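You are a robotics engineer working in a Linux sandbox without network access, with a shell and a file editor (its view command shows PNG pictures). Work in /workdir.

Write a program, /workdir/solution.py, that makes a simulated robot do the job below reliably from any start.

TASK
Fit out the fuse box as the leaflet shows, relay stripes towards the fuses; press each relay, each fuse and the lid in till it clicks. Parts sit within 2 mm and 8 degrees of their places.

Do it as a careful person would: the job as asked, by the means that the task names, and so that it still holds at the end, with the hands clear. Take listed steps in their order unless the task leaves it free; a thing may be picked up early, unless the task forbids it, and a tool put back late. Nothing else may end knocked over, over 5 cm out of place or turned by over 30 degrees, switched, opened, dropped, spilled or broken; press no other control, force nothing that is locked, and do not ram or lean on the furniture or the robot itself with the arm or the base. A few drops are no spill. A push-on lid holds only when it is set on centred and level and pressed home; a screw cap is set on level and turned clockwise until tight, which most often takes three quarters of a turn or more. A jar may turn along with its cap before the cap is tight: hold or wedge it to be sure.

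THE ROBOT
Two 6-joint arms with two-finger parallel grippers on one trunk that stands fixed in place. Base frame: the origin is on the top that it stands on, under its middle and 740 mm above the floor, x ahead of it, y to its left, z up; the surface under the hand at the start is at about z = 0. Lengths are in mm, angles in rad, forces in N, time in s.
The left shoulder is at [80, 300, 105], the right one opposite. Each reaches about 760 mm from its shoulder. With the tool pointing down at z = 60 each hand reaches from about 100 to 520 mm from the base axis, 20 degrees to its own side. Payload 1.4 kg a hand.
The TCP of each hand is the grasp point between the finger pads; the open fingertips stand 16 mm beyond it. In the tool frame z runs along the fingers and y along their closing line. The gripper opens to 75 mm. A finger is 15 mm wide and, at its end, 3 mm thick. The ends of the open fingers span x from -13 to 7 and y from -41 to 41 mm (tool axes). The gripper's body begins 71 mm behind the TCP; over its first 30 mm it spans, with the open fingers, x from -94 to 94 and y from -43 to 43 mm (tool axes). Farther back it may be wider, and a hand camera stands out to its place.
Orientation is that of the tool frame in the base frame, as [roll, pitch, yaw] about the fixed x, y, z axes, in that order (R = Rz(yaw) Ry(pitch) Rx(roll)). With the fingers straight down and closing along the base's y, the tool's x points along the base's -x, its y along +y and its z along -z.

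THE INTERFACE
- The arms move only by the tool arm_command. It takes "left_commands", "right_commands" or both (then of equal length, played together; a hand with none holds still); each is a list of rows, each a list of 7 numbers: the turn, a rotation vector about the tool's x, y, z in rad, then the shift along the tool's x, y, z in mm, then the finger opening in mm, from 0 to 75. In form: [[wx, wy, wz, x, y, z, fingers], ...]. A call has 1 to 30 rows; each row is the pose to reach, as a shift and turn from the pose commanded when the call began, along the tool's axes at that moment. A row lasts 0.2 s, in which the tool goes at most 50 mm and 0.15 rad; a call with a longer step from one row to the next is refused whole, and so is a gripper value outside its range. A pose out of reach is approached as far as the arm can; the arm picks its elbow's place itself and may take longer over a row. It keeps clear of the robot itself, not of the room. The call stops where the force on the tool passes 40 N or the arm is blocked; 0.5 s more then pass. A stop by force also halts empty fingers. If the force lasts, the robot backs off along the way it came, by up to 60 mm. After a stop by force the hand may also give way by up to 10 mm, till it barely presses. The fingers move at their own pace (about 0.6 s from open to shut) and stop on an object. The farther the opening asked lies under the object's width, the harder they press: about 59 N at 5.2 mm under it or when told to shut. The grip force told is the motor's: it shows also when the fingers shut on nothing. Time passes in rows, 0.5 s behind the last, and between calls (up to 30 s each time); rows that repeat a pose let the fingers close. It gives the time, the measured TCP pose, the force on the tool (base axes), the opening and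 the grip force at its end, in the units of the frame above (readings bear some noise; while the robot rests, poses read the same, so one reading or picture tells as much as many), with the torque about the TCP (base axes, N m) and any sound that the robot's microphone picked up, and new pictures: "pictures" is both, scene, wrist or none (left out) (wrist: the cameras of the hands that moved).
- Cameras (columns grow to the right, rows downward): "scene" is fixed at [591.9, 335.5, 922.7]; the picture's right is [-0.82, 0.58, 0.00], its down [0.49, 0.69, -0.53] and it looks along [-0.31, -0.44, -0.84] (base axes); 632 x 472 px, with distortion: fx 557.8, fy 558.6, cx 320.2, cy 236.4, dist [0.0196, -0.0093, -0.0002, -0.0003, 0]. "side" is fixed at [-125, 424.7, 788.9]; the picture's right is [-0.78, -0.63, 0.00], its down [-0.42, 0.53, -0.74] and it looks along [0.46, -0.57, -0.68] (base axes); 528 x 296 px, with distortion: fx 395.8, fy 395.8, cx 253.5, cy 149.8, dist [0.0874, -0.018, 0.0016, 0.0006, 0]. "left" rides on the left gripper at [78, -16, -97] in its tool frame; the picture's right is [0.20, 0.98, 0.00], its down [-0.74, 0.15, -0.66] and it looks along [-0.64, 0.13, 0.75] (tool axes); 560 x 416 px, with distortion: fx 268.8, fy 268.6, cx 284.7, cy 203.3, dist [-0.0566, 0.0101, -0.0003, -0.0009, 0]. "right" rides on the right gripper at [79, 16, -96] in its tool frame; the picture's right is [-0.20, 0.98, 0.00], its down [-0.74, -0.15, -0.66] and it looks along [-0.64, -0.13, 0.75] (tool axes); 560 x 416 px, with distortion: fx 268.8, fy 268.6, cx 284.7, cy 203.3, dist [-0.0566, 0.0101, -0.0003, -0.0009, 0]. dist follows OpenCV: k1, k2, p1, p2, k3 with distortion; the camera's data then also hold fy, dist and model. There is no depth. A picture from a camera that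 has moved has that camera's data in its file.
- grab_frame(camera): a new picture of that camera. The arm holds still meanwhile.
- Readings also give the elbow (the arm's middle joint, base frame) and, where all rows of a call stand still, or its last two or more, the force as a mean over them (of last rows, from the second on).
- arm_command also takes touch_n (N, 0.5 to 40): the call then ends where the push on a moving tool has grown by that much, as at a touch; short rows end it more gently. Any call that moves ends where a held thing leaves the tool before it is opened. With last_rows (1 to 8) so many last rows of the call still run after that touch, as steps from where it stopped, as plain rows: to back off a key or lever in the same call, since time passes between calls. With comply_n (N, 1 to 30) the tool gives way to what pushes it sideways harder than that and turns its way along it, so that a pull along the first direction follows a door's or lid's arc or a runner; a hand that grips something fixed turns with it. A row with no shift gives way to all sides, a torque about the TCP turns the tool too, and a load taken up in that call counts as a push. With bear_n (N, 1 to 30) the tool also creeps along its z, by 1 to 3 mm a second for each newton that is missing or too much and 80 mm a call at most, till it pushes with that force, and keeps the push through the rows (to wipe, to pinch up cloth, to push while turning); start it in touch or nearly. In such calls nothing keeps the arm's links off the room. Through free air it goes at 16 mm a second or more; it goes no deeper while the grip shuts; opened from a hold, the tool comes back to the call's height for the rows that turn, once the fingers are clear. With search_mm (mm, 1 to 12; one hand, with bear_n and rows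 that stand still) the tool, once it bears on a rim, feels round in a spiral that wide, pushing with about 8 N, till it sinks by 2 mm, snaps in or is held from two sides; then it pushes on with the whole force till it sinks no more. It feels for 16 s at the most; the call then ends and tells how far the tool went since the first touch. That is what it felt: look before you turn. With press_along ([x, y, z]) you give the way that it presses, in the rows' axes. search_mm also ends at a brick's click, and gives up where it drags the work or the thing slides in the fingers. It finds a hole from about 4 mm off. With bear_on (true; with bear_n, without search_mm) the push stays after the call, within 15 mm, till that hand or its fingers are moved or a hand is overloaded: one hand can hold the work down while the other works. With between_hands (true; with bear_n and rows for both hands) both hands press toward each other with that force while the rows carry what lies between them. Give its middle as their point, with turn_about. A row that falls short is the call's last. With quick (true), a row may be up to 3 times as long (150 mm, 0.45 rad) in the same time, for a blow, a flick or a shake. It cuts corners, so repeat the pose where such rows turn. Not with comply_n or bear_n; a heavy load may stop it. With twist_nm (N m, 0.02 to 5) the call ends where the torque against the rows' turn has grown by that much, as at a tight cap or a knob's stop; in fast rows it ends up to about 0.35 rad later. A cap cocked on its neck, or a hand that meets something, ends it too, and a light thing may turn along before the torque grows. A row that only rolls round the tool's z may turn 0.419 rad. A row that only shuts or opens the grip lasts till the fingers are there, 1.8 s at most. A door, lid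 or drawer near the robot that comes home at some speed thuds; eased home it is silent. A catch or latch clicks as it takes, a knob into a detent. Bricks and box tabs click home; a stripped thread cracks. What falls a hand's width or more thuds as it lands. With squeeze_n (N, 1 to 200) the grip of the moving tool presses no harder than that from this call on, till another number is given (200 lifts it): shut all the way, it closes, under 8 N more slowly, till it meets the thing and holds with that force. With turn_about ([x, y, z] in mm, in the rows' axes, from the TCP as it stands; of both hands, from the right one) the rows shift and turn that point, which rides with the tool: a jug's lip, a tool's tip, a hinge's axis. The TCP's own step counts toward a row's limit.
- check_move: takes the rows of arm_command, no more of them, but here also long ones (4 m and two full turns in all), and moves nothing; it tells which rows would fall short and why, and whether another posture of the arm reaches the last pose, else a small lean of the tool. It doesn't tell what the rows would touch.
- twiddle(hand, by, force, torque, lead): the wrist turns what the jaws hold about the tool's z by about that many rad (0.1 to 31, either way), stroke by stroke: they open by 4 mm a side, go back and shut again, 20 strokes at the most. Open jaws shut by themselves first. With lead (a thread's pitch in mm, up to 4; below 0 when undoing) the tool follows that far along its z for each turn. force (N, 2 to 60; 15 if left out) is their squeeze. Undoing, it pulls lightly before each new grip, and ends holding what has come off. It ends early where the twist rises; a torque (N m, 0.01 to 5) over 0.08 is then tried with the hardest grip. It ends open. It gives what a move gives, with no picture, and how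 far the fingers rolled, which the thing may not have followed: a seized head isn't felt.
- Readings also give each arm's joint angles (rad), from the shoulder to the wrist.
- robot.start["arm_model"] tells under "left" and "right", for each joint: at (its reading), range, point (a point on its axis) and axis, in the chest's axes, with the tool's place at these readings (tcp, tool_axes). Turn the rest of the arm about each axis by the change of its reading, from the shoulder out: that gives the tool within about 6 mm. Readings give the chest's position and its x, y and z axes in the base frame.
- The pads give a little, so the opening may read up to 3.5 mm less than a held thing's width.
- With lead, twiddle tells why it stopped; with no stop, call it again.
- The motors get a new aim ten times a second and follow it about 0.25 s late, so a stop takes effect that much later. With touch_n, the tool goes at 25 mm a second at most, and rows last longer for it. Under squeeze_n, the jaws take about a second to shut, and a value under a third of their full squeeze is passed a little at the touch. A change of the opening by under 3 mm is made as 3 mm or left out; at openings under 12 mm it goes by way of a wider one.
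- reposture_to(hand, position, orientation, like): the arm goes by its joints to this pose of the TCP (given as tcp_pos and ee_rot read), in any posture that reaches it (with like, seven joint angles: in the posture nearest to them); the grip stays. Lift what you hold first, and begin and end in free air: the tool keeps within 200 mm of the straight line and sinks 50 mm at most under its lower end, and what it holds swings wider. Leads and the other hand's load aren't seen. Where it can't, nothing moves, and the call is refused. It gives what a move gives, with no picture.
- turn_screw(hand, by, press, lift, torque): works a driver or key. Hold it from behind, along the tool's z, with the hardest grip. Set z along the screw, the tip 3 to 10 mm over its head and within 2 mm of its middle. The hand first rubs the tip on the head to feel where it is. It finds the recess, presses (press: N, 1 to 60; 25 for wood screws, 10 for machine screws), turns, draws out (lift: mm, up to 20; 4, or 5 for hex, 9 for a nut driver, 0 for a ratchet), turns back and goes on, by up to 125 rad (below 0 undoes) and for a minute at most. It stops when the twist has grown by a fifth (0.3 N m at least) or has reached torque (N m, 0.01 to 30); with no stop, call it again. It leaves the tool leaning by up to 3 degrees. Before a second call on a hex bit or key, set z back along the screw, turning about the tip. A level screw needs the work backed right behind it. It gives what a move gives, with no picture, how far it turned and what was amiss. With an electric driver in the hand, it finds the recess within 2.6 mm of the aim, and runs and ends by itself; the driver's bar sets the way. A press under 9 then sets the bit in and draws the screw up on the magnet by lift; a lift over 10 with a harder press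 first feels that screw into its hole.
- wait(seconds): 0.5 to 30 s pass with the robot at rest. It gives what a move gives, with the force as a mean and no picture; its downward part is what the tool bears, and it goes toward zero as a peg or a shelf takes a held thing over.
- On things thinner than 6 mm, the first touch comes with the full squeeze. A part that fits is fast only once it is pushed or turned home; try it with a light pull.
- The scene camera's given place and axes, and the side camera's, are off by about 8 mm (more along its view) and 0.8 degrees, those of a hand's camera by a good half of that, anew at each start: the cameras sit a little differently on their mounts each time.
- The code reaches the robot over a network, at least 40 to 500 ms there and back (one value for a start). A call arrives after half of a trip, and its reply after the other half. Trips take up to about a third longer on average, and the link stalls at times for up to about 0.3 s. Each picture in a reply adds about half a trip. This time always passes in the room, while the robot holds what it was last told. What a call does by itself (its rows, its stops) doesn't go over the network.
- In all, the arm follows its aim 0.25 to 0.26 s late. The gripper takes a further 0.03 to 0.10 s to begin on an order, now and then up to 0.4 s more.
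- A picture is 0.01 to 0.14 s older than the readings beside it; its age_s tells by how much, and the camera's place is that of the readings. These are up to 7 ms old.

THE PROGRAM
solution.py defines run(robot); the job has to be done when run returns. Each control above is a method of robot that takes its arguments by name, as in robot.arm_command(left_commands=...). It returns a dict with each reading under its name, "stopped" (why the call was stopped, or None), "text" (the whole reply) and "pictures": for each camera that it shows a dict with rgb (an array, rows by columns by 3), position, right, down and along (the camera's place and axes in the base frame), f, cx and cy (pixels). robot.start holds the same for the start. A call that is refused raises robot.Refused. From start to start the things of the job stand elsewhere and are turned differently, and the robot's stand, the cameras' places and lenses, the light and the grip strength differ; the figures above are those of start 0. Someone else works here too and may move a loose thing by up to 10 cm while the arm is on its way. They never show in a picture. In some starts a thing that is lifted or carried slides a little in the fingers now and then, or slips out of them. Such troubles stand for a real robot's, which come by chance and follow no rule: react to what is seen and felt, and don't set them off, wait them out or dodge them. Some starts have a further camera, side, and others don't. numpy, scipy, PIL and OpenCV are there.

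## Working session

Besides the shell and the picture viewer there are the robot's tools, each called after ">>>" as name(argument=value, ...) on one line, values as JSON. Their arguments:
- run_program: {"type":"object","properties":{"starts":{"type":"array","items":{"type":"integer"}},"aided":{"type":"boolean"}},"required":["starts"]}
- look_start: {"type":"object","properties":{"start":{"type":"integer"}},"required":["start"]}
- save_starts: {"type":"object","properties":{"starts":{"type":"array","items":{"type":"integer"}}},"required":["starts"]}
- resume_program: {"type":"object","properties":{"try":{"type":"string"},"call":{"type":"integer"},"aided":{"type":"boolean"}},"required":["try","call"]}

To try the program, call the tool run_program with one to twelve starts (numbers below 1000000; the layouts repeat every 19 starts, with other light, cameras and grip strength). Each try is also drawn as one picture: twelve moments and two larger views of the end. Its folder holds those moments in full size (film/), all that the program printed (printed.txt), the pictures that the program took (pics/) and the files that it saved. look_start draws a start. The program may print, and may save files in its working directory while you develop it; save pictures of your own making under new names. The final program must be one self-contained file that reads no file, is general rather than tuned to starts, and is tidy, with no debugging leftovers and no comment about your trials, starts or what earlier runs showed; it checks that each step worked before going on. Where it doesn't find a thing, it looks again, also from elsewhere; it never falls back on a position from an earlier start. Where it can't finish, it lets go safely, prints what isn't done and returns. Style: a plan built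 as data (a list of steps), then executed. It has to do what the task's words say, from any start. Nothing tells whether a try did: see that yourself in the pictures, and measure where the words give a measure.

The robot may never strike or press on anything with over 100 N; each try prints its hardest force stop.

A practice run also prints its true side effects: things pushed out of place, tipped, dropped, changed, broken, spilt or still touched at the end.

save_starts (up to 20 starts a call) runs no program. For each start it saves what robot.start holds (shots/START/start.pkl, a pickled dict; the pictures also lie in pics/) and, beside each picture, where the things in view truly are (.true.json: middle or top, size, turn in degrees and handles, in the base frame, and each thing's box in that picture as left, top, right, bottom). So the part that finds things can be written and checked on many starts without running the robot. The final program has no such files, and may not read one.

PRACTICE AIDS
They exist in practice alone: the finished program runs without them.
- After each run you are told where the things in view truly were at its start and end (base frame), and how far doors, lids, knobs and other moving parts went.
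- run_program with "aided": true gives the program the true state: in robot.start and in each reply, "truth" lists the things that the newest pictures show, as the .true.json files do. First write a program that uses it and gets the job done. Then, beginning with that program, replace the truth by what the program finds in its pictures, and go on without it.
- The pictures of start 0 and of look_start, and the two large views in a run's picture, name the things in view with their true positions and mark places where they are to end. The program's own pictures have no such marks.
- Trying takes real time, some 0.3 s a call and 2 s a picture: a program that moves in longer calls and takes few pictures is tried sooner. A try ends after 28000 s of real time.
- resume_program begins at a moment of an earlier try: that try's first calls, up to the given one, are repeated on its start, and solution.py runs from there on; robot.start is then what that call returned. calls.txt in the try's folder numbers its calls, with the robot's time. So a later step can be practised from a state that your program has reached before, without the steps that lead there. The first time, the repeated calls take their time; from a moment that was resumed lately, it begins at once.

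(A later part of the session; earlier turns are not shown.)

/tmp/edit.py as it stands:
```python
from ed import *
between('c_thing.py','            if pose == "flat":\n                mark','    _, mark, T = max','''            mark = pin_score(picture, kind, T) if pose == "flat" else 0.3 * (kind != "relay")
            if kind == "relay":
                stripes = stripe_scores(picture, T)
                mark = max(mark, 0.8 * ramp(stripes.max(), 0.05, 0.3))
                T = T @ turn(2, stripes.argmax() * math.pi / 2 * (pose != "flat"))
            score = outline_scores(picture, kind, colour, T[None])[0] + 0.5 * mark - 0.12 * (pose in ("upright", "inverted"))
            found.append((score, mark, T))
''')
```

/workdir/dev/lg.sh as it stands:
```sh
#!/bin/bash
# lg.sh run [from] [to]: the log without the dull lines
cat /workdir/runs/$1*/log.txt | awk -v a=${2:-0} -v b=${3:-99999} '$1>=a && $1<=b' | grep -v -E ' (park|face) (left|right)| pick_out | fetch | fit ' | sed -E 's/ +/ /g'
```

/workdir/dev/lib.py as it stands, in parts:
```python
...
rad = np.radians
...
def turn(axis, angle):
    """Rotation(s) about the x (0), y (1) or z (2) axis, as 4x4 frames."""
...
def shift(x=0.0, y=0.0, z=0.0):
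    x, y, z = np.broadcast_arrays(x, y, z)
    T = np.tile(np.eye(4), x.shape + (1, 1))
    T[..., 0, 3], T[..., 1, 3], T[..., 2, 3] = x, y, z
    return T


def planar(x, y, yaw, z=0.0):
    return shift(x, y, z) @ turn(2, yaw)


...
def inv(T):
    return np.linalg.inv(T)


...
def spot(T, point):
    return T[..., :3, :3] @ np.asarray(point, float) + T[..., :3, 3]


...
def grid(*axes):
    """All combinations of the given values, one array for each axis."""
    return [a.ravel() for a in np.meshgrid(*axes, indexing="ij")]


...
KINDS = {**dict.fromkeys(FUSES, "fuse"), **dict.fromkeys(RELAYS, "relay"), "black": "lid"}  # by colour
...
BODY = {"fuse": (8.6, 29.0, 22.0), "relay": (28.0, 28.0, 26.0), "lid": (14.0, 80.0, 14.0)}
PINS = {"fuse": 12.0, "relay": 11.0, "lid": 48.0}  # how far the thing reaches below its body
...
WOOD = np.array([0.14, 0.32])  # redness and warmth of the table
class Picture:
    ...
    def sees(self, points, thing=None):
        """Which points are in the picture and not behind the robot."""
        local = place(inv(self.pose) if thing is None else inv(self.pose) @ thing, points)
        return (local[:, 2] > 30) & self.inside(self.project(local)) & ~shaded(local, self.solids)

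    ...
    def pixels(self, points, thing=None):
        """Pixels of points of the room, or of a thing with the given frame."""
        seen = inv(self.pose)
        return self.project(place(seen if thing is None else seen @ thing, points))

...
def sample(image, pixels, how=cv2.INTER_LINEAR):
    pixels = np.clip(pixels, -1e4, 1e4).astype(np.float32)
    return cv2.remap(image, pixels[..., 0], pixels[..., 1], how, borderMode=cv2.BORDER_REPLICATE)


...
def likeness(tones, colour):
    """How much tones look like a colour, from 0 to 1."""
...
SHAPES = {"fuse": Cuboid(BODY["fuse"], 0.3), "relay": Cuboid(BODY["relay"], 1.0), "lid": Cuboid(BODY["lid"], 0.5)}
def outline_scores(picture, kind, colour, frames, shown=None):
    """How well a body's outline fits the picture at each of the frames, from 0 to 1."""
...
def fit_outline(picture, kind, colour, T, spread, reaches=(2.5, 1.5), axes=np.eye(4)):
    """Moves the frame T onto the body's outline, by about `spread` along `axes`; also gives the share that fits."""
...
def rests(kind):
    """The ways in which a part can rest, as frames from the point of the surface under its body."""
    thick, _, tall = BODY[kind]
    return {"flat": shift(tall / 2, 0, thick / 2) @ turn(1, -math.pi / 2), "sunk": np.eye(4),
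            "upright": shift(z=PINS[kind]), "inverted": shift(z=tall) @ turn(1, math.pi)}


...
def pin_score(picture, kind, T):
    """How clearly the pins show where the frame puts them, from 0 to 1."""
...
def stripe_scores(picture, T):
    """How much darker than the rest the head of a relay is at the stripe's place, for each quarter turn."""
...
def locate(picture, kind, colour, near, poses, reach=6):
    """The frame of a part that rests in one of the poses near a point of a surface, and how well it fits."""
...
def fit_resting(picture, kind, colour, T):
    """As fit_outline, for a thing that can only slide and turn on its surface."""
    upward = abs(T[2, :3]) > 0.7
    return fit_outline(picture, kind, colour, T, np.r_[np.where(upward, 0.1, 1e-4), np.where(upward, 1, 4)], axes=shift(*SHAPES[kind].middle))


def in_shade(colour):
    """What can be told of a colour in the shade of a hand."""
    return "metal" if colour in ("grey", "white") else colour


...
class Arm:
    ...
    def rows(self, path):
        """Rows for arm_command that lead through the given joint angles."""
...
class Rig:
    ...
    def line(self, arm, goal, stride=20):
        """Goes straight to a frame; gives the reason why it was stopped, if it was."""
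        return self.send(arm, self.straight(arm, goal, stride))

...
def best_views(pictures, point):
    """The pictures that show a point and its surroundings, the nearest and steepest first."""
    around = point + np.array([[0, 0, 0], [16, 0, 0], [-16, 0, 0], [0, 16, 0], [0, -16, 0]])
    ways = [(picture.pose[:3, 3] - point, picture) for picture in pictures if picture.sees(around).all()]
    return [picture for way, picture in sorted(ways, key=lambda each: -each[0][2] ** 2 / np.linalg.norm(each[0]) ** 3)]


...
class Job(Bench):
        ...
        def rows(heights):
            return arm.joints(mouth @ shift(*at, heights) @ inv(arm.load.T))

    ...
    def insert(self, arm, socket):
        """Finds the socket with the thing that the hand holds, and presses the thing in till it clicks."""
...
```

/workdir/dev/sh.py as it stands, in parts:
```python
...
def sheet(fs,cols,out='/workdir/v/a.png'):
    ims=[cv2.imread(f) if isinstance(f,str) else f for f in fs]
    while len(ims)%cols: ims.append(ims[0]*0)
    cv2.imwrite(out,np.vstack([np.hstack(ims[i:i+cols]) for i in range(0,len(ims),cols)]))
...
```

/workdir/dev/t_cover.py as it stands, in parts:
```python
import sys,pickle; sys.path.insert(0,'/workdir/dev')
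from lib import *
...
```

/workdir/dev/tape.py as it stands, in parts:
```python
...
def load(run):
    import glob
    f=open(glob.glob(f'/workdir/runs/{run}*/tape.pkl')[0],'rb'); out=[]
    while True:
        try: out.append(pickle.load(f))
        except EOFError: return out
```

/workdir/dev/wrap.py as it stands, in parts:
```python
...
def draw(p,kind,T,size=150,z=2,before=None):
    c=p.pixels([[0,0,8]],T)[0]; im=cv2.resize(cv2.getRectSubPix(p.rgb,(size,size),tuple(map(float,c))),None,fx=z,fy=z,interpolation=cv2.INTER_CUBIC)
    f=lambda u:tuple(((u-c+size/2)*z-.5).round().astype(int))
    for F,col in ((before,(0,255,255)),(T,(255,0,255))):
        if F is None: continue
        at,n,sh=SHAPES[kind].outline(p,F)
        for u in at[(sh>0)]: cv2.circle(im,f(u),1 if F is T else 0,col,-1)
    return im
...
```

View /workdir/v/a.png

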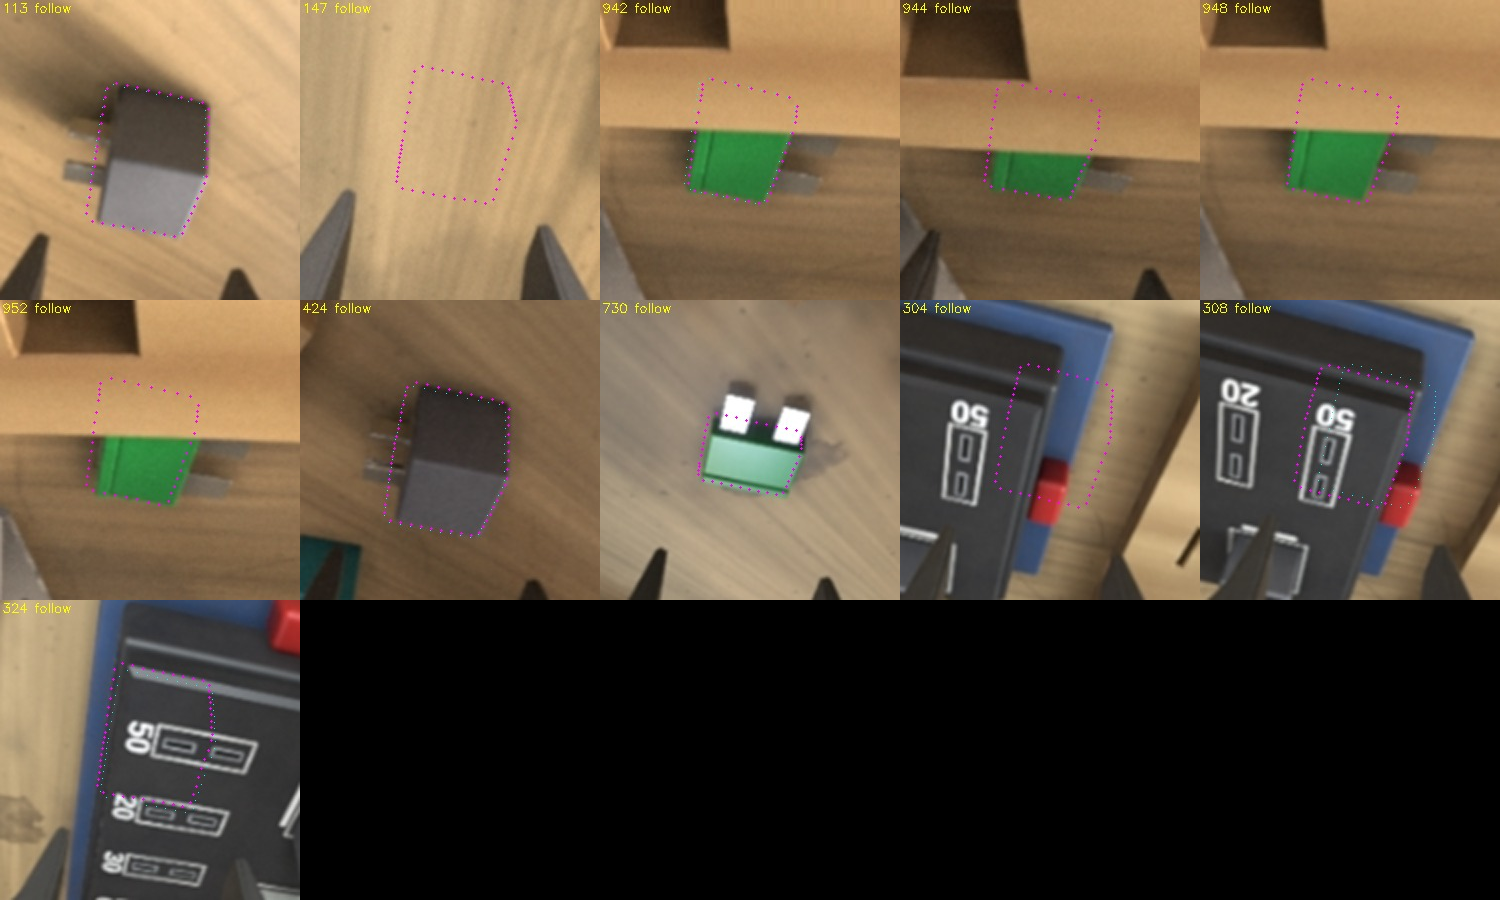

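```bash
cd /workdir; cat > dev/t_loc.py <<'E'
import sys,pickle,glob; sys.path.insert(0,'/workdir/dev')
from lib import *
import lib,wrap,sh
np.set_printoptions(precision=2,suppress=True,linewidth=200)
ims=[];n=bad=0;low=0
for fn in sorted(sum([glob.glob(f'/workdir/runs/{r}*/d/*loose*') for r in sys.argv[1].split(',')],[])):
    pics,corner,found,holder,box,truth=pickle.load(open(fn,'rb'))
    if len(pics)>1: continue
    p=pics[0]
    for t in truth:
        c,k=(t['name'].split()+[''])[:2]
        if k not in sys.argv[2].split(',') or t['name'].count(' ')>1 or t['centre'][2]>20: continue
        C=np.array(t['centre'],float)
        if np.abs(C[:2]-corner-140).max()>100 or not best_views([p],C): continue
        T,s=locate(p,k,c,np.r_[C[:2],0],('flat','upright') if k=='relay' else ('flat',),7.5)
        d=(spot(T,[0,0,(BODY[k][2]-PINS[k])/2])-C); n+=1
        ok=np.hypot(*d[:2])<4.8 and abs(T[2,2])<.5
        if not ok or s<0.5:
            bad+=(not ok) and s>0.45; low+=s<.5
            im=wrap.draw(p,k,T,100,2); a,b=(p.pixels([[0,0,8],[0,0,-14]],T)); cv2.line(im,(100,100),tuple((100+2*(b-a)).astype(int)),(255,255,0),1)
            cv2.putText(im,'%s %s %.2f %s'%(fn.split('/')[-3][-1:],fn.split('/')[-1][:4],s,'' if ok else 'BAD'),(2,12),0,.42,(255,0,0),1); ims.append((ok,im[...,::-1]))
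print(n,'bad',bad,'low',low,len(ims)); ims=[i for _,i in sorted(ims,key=lambda e:e[0])]
if ims: sh.sheet(ims[:32],8)
E
time python3 dev/t_loc.py 029 relay
```

```text
35 bad 4 low 5 8
real	0m7.483s
user	0m6.921s
sys	0m0.755s
```

View /workdir/v/a.png

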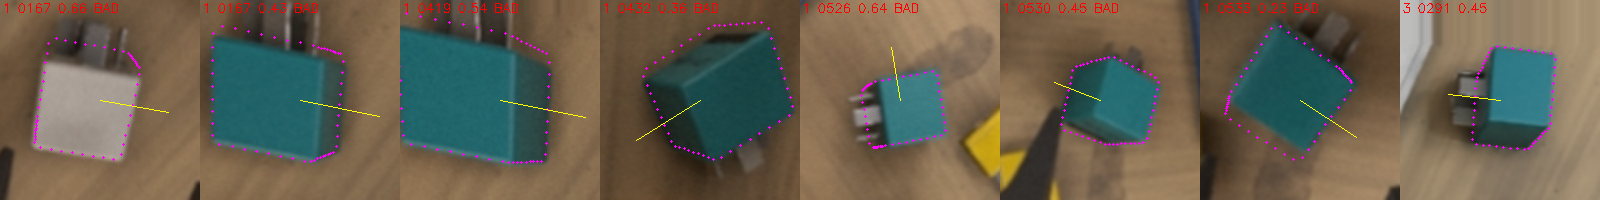

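```bash
cd /workdir; cat > /tmp/p.py <<'E'
import sys,pickle,glob; sys.path.insert(0,'/workdir/dev')
from lib import *
import lib,wrap,sh
np.set_printoptions(precision=2,suppress=True,linewidth=200)
ims=[]
for fn in sorted(glob.glob(f'/workdir/runs/029*/d/*loose*')):
    pics,corner,found,holder,box,truth=pickle.load(open(fn,'rb'))
    if len(pics)>1: continue
    p=pics[0]
    for t in truth:
        c,k=(t['name'].split()+[''])[:2]
        if k!='relay' or t['name'].count(' ')>1 or t['centre'][2]>20: continue
        C=np.array(t['centre'],float)
        if np.abs(C[:2]-corner-140).max()>100 or not best_views([p],C): continue
        st=np.arange(-9,9.1,1.5); x,y,yaw=grid(st,st,rad(np.arange(0,90,6))); G=planar(C[0]+x,C[1]+y,yaw); rest=rests(k)['flat']
        g=G[outline_scores(p,k,c,G@rest).argmax()]; rows=[]
        for j in range(4):
            T,s=fit_resting(p,k,c,g@turn(2,j*math.pi/2)@rest); d=np.hypot(*(spot(T,[0,0,7.5])-C)[:2])
            rows.append((d,s,pin_score(p,k,T),stripe_scores(p,T).max(),T))
        rows.sort(key=lambda r:r[0])
        print(fn[-25:-10],c,' | '.join('%.0f s%.2f p%.2f t%.2f'%r[:4] for r in rows))
        T=rows[0][4]; im=wrap.draw(p,k,T,80,2); cc=p.pixels([[0,0,8]],T)[0]
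        for q in p.pixels(np.stack(grid([6],[-6,-2,2,6],[-4,-6,-8,-10]),-1),T): cv2.circle(im,tuple(((q-cc+40)*2).astype(int)),0,(255,255,0),-1)
        ims.append(im[...,::-1])
sh.sheet(ims,9)
E
python3 /tmp/p.py
```

```text
9_start0/d/0108 grey 1 s0.66 p0.65 t0.00 | 6 s0.59 p0.00 t0.29 | 9 s0.56 p0.00 t0.00 | 11 s0.66 p0.00 t0.09
9_start0/d/0121 grey 2 s0.91 p0.71 t0.00 | 5 s0.63 p0.00 t0.02 | 7 s0.63 p0.00 t0.00 | 9 s0.91 p0.00 t0.21
9_start0/d/0142 grey 1 s0.62 p0.96 t0.04 | 8 s0.68 p0.00 t0.00 | 8 s0.68 p0.00 t0.09 | 12 s0.62 p0.00 t0.00
9_start0/d/0158 grey 3 s0.66 p0.81 t0.00 | 9 s0.40 p0.00 t0.34 | 10 s0.40 p0.00 t0.00 | 14 s0.66 p0.00 t0.10
9_start0/d/0163 grey 1 s0.85 p0.79 t0.00 | 7 s0.70 p0.00 t0.00 | 9 s0.70 p0.00 t0.06 | 12 s0.82 p0.00 t0.00
9_start0/d/0226 white 2 s0.61 p0.46 t0.00 | 8 s0.67 p0.00 t0.00 | 9 s0.67 p0.00 t0.11 | 12 s0.61 p0.00 t0.23
9_start0/d/0241 white 0 s0.94 p0.69 t0.91 | 7 s0.37 p0.00 t0.00 | 7 s0.37 p0.00 t0.00 | 11 s0.93 p0.00 t0.00
9_start0/d/0283 grey 1 s0.59 p0.75 t0.00 | 8 s0.68 p0.00 t0.00 | 8 s0.64 p0.00 t0.12 | 12 s0.59 p0.00 t0.11
9_start0/d/0329 teal 1 s0.97 p0.68 t0.00 | 10 s0.61 p0.00 t0.00 | 10 s0.61 p0.05 t0.05 | 12 s0.97 p0.00 t0.07
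9_start0/d/0345 teal 0 s0.65 p0.70 t0.00 | 8 s0.36 p0.00 t0.00 | 9 s0.36 p0.00 t0.02 | 11 s0.65 p0.00 t0.02
9_start1/d/0095 grey 3 s0.79 p0.64 t0.00 | 4 s0.67 p0.12 t0.00 | 9 s0.82 p0.00 t0.00 | 10 s0.67 p0.00 t0.05
9_start1/d/0167 white 1 s0.70 p0.65 t0.00 | 5 s0.66 p0.00 t0.45 | 8 s0.66 p0.00 t0.00 | 11 s0.70 p0.00 t0.08
9_start1/d/0167 teal 1 s0.55 p0.71 t0.00 | 6 s0.43 p0.25 t0.00 | 8 s0.43 p0.13 t0.05 | 11 s0.55 p0.00 t0.03
9_start1/d/0276 white 2 s0.77 p0.50 t0.00 | 6 s0.71 p0.00 t0.00 | 8 s0.71 p0.00 t0.37 | 12 s0.77 p0.00 t0.03
9_start1/d/0280 white 0 s0.78 p0.23 t0.38 | 8 s0.55 p0.03 t0.15 | 9 s0.57 p0.81 t0.00 | 11 s0.78 p0.02 t0.00
9_start1/d/0419 grey 1 s0.69 p0.67 t0.00 | 6 s0.69 p0.00 t0.38 | 6 s0.69 p0.00 t0.00 | 10 s0.66 p0.00 t0.13
9_start1/d/0419 teal 1 s0.96 p0.39 t0.00 | 6 s0.66 p0.00 t0.07 | 7 s0.66 p0.24 t0.00 | 10 s0.96 p0.00 t0.00
9_start1/d/0432 grey 0 s0.67 p0.99 t0.00 | 7 s0.52 p0.14 t0.04 | 7 s0.52 p0.04 t0.00 | 11 s0.67 p0.00 t0.12
9_start1/d/0432 teal 0 s0.65 p0.46 t0.50 | 9 s0.36 p0.00 t0.06 | 9 s0.36 p0.44 t0.00 | 11 s0.65 p0.10 t0.00
9_start1/d/0436 grey 1 s0.61 p0.74 t0.00 | 6 s0.82 p0.00 t0.00 | 9 s0.82 p0.00 t0.09 | 10 s0.61 p0.00 t0.07
9_start1/d/0436 teal 0 s0.76 p0.52 t0.31 | 8 s0.66 p0.22 t0.05 | 9 s0.66 p0.14 t0.00 | 11 s0.76 p0.01 t0.00
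9_start1/d/0439 grey 2 s0.83 p0.72 t0.00 | 5 s0.63 p0.00 t0.00 | 8 s0.63 p0.00 t0.04 | 11 s0.81 p0.00 t0.02
9_start1/d/0495 teal 3 s0.70 p0.76 t0.00 | 11 s0.59 p0.00 t0.00 | 12 s0.59 p0.00 t0.00 | 14 s0.70 p0.00 t0.09
9_start1/d/0526 teal 1 s0.70 p0.54 t0.00 | 7 s0.64 p0.00 t0.00 | 8 s0.64 p0.00 t0.40 | 12 s0.70 p0.03 t0.19
9_start1/d/0530 teal 1 s0.90 p0.39 t0.09 | 8 s0.59 p0.27 t0.08 | 9 s0.59 p0.14 t0.00 | 12 s0.90 p0.10 t0.00
9_start1/d/0533 teal 2 s0.58 p0.39 t0.00 | 8 s0.50 p0.00 t0.00 | 10 s0.45 p0.00 t0.00 | 11 s0.58 p0.00 t0.01
9_start3/d/0124 grey 1 s0.75 p0.37 t0.00 | 7 s0.61 p0.00 t0.00 | 8 s0.61 p0.03 t0.13 | 11 s0.75 p0.06 t0.03
9_start3/d/0236 white 3 s0.67 p0.80 t0.00 | 11 s0.63 p0.00 t0.09 | 12 s0.63 p0.00 t0.00 | 14 s0.67 p0.02 t0.06
9_start3/d/0291 grey 2 s0.91 p0.75 t0.00 | 7 s0.79 p0.00 t0.00 | 9 s0.79 p0.00 t0.02 | 13 s0.91 p0.00 t0.02
9_start3/d/0291 teal 2 s0.45 p0.71 t0.00 | 7 s0.38 p0.56 t0.00 | 9 s0.38 p0.02 t0.03 | 12 s0.45 p0.01 t0.05
9_start3/d/0308 grey 1 s0.96 p0.52 t0.49 | 7 s0.77 p0.02 t0.00 | 8 s0.77 p0.00 t0.00 | 12 s0.96 p0.03 t0.00
9_start3/d/0358 teal 2 s0.80 p0.60 t0.00 | 7 s0.68 p0.01 t0.00 | 9 s0.68 p0.00 t0.17 | 13 s0.80 p0.00 t0.08
9_start3/d/0373 teal 1 s0.79 p0.75 t0.00 | 6 s0.68 p0.00 t0.00 | 7 s0.68 p0.00 t0.00 | 11 s0.79 p0.00 t0.15
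9_start4/d/0115 grey 1 s0.61 p0.83 t0.00 | 7 s0.62 p0.00 t0.00 | 10 s0.62 p0.02 t0.09 | 12 s0.62 p0.00 t0.22
9_start4/d/0247 white 1 s0.72 p0.77 t0.00 | 6 s0.45 p0.00 t0.00 | 7 s0.45 p0.00 t0.05 | 10 s0.72 p0.00 t0.01
```

View /workdir/v/a.png

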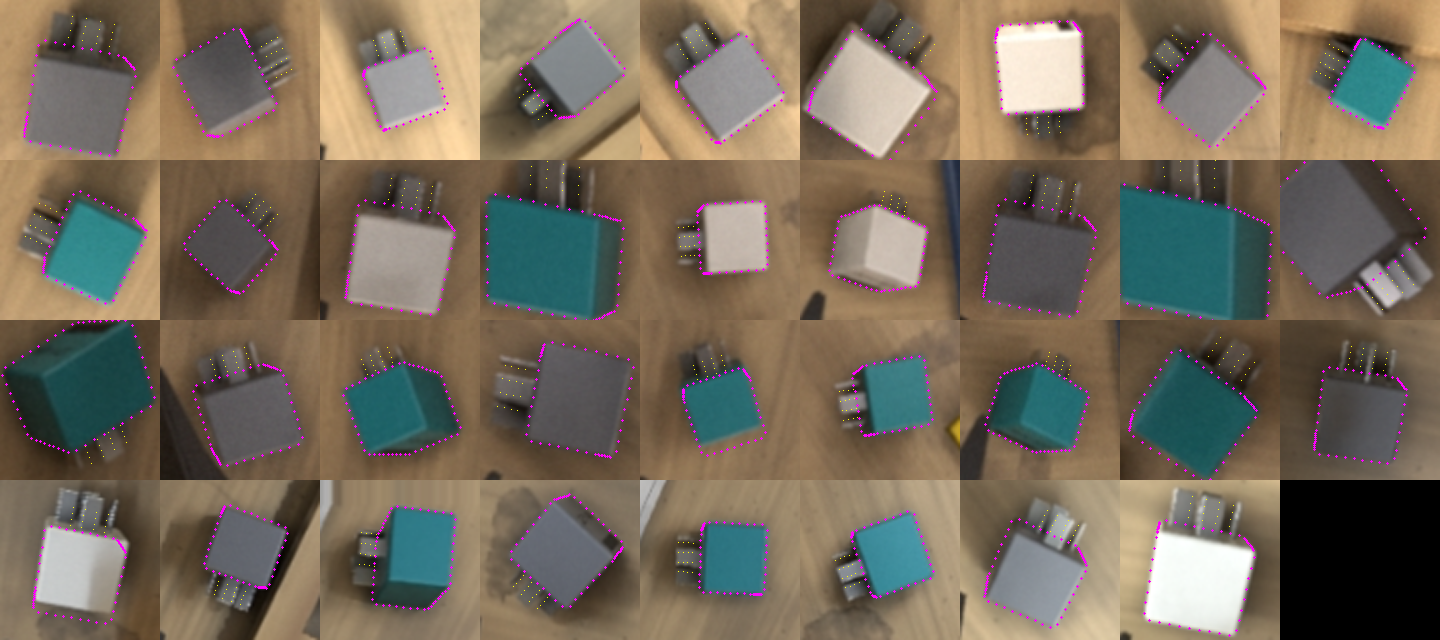

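```bash
cd /workdir; cat > dev/t_tones.py <<'E'
import sys,pickle,glob; sys.path.insert(0,'/workdir/dev')
from lib import *
import lib,wrap,sh
S=collections.defaultdict(list)
for fn in sorted(sum([glob.glob(f'/workdir/runs/{r}*/d/*{t}*') for r in sys.argv[1].split(',') for t in ('follow','held','offer')],[])):
    d=pickle.load(open(fn,'rb')); p,c=d[:2]; k=KINDS[c]
    if k=='lid': continue
    T=d[3]@d[2] if 'held' in fn else d[2]
    if int(fn.split('/')[-1][:4])%3 and 'held' in fn and p.hand=='right': continue
    h=SHAPES[k].half; m=SHAPES[k].middle; eye=spot(inv(T),p.pose[:3,3])-m
    T,s=fit_outline(p,k,c if 'follow' in fn else in_shade(c),T,np.r_[rad([.3]*3),2,2,2],axes=shift(*m))
    if s<0.3: continue
    for a in range(3):
        sg=np.sign(eye[a])
        if (abs(eye[a])-h[a])/np.linalg.norm(eye)<0.3: continue
        P=np.stack(grid(*[[sg*h[i]] if i==a else np.array([-.55,0,.55])*h[i] if h[i]>6 or a!=2 else [0] for i in range(3)]),-1)+m
        if a==2 and k=='fuse': P=np.array([[0,y,m[2]+sg*h[2]] for y in ((-11,11) if sg>0 else (-1,1))])
        v=p.sees(P,T)
        if v.sum()>=2: S[c].append(np.r_[np.median(sample(p.tones,p.pixels(P[v],T)[None])[0],0),'follow' in fn])
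W=330;ims=[]
for c,v in S.items():
    im=np.full((W,W,3),255,np.uint8); r,w=np.meshgrid(np.linspace(-1.6,1.6,W),np.linspace(1.6,-1.6,W))
    L=likeness(np.dstack([r,w,0*r+(0.4 if c=='white' else 0)]),c); im=(im*(1-0.25*L[...,None])).astype(np.uint8); f=lambda a,b:(int((a+1.6)/3.2*W),int((1.6-b)/3.2*W))
    cv2.line(im,f(-2,0),f(2,0),(200,)*3); cv2.line(im,f(0,-2),f(0,2),(200,)*3); cv2.circle(im,f(*WOOD),5,(0,120,200),1)
    for a,b,l,fo in v: cv2.circle(im,f(a,b),2 if fo else 1,(0,0,255) if l>0.1 else (0,160,0) if l>-0.6 else (255,0,0) if l>-1.1 else (0,0,0),-1)
    cv2.putText(im,c,(3,14),0,.5,(0,0,0)); cv2.rectangle(im,(0,0),(W-1,W-1),(0,0,0)); ims.append(im)
sh.sheet(ims,4)
E
time python3 dev/t_tones.py 028,029
```

```text
real	0m22.000s
user	0m21.145s
sys	0m0.959s
```

View /workdir/v/a.png

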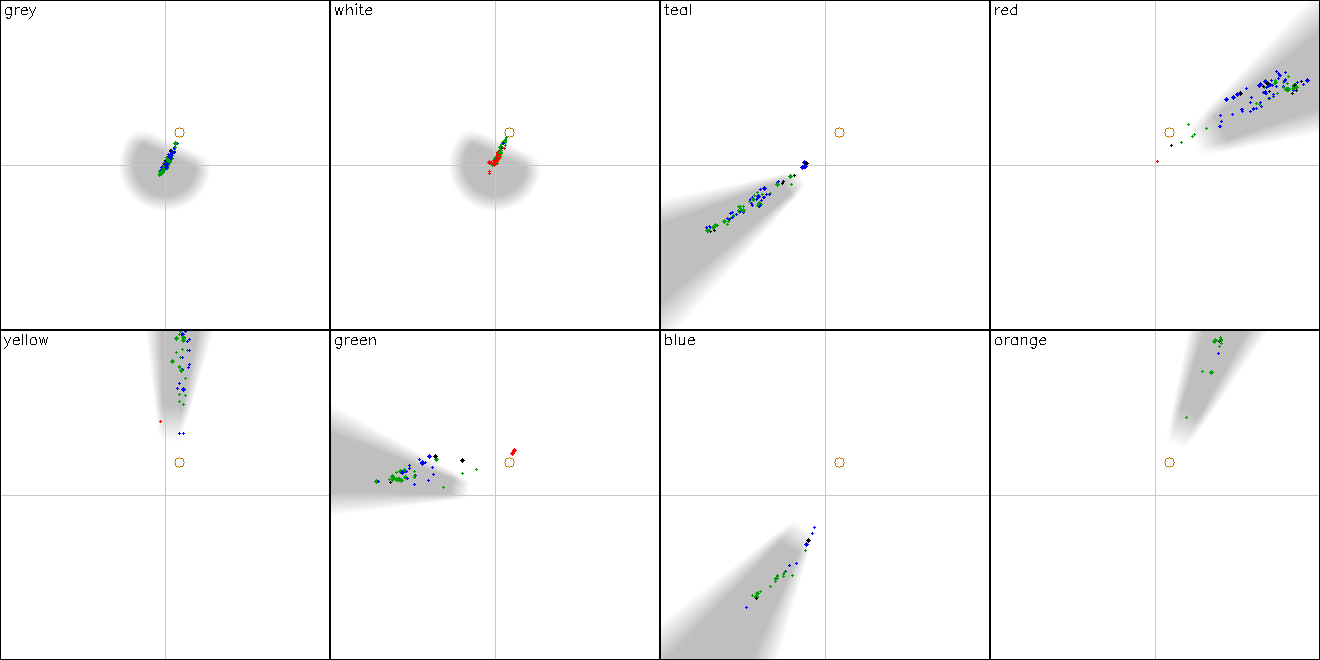

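```bash
cd /workdir; dev/lg.sh 029_start1 510 530 | cut -c1-160 | head -20;  dev/lg.sh 029_start1 664 672 | cut -c1-160| head; dev/lg.sh 029_start1 756 770 | cut -c1-170; dev/lg.sh 029_start0 200 225 | cut -c1-150|head -30; grep '!!' runs/029_start0/log.txt | grep -v snap | cut -c1-200
```

```text
 510 1011.4 offered moved [-0.1 -0.9 -0.8 -1.4 4.9 -4.2] share 0.72 [0.05, -0.05, -0.05, -0.11]
 510 1011.4 -> ([119.3 119.3 -15.7 0. 3.6 28.5] [ 76.5 -12.4 -118.8 331.2 -0.9 70.3])
 511 1015.9 shut right <teal [5.8 0.4 7.6] z[ 1. -0. -0.] fit1.00> [ 76.5 -12.4 -118.8 331.2 -0.9 70.3] 28.00
 517 1022.9 held teal play 3 moved [ 0.1 -0.2 -0.2 -1.6 -0.3 -1. ] share 0.38 at [318.2 -3. 75.9] true teal relay [319. 1. 74.]
 517 1022.9 held teal play 9 moved [ 0.1 20.9 -0.4 -5.4 -0.2 -1.9] share 0.67 at [315.7 -1.9 75.9] true teal relay [319. 1. 74.]
 517 1022.9 insert right [ 0. 0. 0. 93. 30. 0.]
 517 1022.9 hover right [ 0. 0. 0. 93. 30. 0.]
 517 1022.9 TROUBLE out of reach
 517 1022.9 recover
 517 1022.9 lay_down right
 521 1030.6 inspect <teal [247.3 -20.3 14. ] z[-0.9 0.5 0. ] fit1.00>
 530 1050.1 inspect <teal [219.5 -5.8 13.5] z[-0.9 0.4 -0. ] fit0.90>
 664 1317.7 at [-0.9 -0.3 0. ] deg [ 0. 0.2 -0. ] F [5.2 2.6 5.7]
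 665 1319.7 at [-0.6 0.1 -1.5] deg [ 0.3 -0.3 -0.1] F [-1.1 -0.5 7.9]
 666 1321.7 at [-0.8 -0.2 -0.6] deg [0. 0.1 0. ] F [-3. -0.4 2.2]
 667 1321.7 held red play 3 moved [ 0. -0. -0. -0.1 -0.1 0.1] share 0.53 at [461.8 -82.9 70.2] true red fuse [462. -89. 69.]
 667 1321.7 held red play 9 moved [ 0. -0. -0. -0.1 -0.1 0.1] share 0.53 at [461.8 -82.9 70.2] true red fuse [462. -89. 69.]
 667 1321.7 felt [-0.8 -0.3 -0. ] mouth moved [-0. 0.1 -0.6]
 668 1324.1 at [ 3.3 1.5 41.4] deg [ 0.4 -1.1 0.2] F [-9.2 -3.9 -4.5]
 668 1324.1 hover right [ 0. 0. 0. -108.5 -27. 0. ]
 668 1324.1 TROUBLE out of reach
 668 1324.1 recover
 756 1485.5 at [-0.3 1.7 3.2] deg [-0.1 -0.3 -0.3] F [6.2 0.7 1.6]
 757 1490.1 at [ 0.3 -0.2 -0.4] deg [ 0. 0.1 -0.1] F [1. 0. 2.2]
 758 1492.2 at [ 1.2 0.7 -6.4] deg [ 0.6 -0.7 -0.1] F [-1.1 0.9 6.1]
 759 1494.2 at [ 1.9 1.7 -8.2] deg [ 0.6 -0.2 -0.2] F [-0.8 1. 14. ]
 760 1496.2 at [ 2.7 2.2 -9.3] deg [ 0.6 -0.2 -0.3] F [-0.6 2. 18.3]
 761 1498.2 at [ 5.2 1.9 -11.3] deg [ 0.7 -0.6 -0.1] F [ 3. 1. 24.5]
 762 1500.2 at [ 6. 3.1 -16. ] deg [ 0.8 -0.5 -0.2] F [-0.4 1.4 26.2]
 763 1502.3 at [ 6.3 3. -17.1] deg [ 0.7 -0.3 -0.2] F [-0.6 1. 30. ]
 764 1502.3 TROUBLE a move was refused: row 2 steps farther than a row can; nothing moved
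 764 1502.3 recover
 767 1506.9 !! right hand out of reach, approached as far as the arm can row 3 (row 3: joint 4 at its end (1 is at the shoulder); short by 11.0 mm and 0.0 rad)
 767 1506.9 TROUBLE stopped while lifting: row 3 (row 3: joint 4 at its end (1 is at the shoulder); short by 11.0 mm and 0.0 rad)
 767 1506.9 recover
 768 1507.7 !! right hand out of reach, approached as far as the arm can row 1 (row 1: joint 4 at its end (1 is at the shoulder); short by 5.0 mm and 0.0 rad)
 768 1507.7 TROUBLE stopped while lifting: row 1 (row 1: joint 4 at its end (1 is at the shoulder); short by 5.0 mm and 0.0 rad)
 200 451.7 at [-0.6 -0. -2.2] deg [-0. 0.1 0.1] F [-0.1 0.3 2. ]
 201 453.9 at [-0.2 -0.4 -6.4] deg [-0.3 -0.2 -0.2] F [-0.1 -0.3 7.4]
 202 456.2 at [ 0.2 -0.9 -8.8] deg [-0.2 -0.2 -0.2] F [ 1. 0.8 14.1]
 203 458.5 !! arm_command stopped: None heard: snap
 203 458.5 at [ 0.9 -2.1 -13.5] deg [-0.5 -0.4 -0.1] F [ 0.8 0.7 17.7]
 204 460.8 at [ -0.3 -0.3 -11.3] deg [ 0.4 0.2 -0.1] F [2.3 1. 3.8]
 205 463.1 at [ -0.5 -0.2 -11. ] deg [ 0.3 0.2 -0.1] F [-0.8 0. -0.6]
 205 463.1 let_go right [ 0. 0. 0. -93. 30. 0.]
 207 466.3 === STEP 2 relay 2, white
 207 466.3 inspect <white [385.6 57.3 32.9] z[ 0. -0. 1.] fit0.92>
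 212 475.0 -> <white [386.2 58.3 32.9] z[ 0. -0. 1.] fit1.00>
 212 475.0 -> <white [386.2 58.3 32.9] z[ 0. -0. 1.] fit1.00>
 213 477.9 pick <white [386.2 58.3 32.9] z[ 0. -0. 1.] fit1.00> <grip left w28 o42 ready0 s6.9>
 215 484.0 follow moved [ 0. -0. -0.2 2.4 -0.3 -0. ] <white [385.9 55.9 32.9] z[ 0. -0. 1.] fit1.00> true white relay [387. 58. 28.]
 217 492.7 shut left <white [385.9 55.9 32.9] z[ 0. -0. 1.] fit1.00> [ 0. 0. -90.5 385.9 55.9 19.9] 28.00
 220 496.1 held white play 3 moved [-0.1 -0.4 0.3 0.5 0.3 -1.3] share 0.92 at [385.6 58.5 86. ] true white relay [385. 59. 80.]
 220 496.1 lay_down left
 224 508.5 inspect <white [440.7 261.4 14. ] z[-0. 1. 0.] fit1.00>
```

```bash
cd /workdir; ls; ls src dev; wc -l src/*; cat dev/e.sh; cat dev/build.sh
```

```text
dev
dump.py
mont.py
pics
runs
shots
solution.py
src
start0
states
t.py
t2.py
t2b.py
t3.py
t4.py
v
dev:
__pycache__
boxv.py
build.sh
cam.py
collect.py
crop.py
dat.py
drv.py
e.sh
ed.py
exp.py
fake.py
fing.py
fit_fingers.py
ins.sh
kin.py
lay.py
lg.sh
lib.py
marks.py
ov.py
pecks.py
plot.py
selfc.py
sh.py
sheet.py
sol_wrap.py
t_cover.py
t_fr.py
t_fr2.py
t_k.py
t_loc.py
t_self.py
t_tones.py
tape.py
truth.py
wrap.py

src:
a_geo.py
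b_facts.py
c_sight.py
c_thing.py
d_arm.py
e_room.py
f_rig.py
g_scene.py
h_plan.py
i_bench.py
j_job.py
   144 src/a_geo.py
    30 src/b_facts.py
   270 src/c_sight.py
   191 src/c_thing.py
   136 src/d_arm.py
   161 src/e_room.py
   212 src/f_rig.py
   161 src/g_scene.py
   130 src/h_plan.py
   249 src/i_bench.py
   378 src/j_job.py
  2062 total
#!/bin/bash
# runs an edit script from stdin, then builds
cd /workdir/dev; (echo "from ed import *"; cat) > /tmp/edit.py; PYTHONPATH=. python3 /tmp/edit.py && ./build.sh
#!/bin/bash
cd /workdir; cat src/[a-z]_*.py > dev/lib.py; python3 -m pyflakes dev/lib.py 2>/dev/null; python3 -c "import sys; sys.path.insert(0,'dev'); import lib"
```

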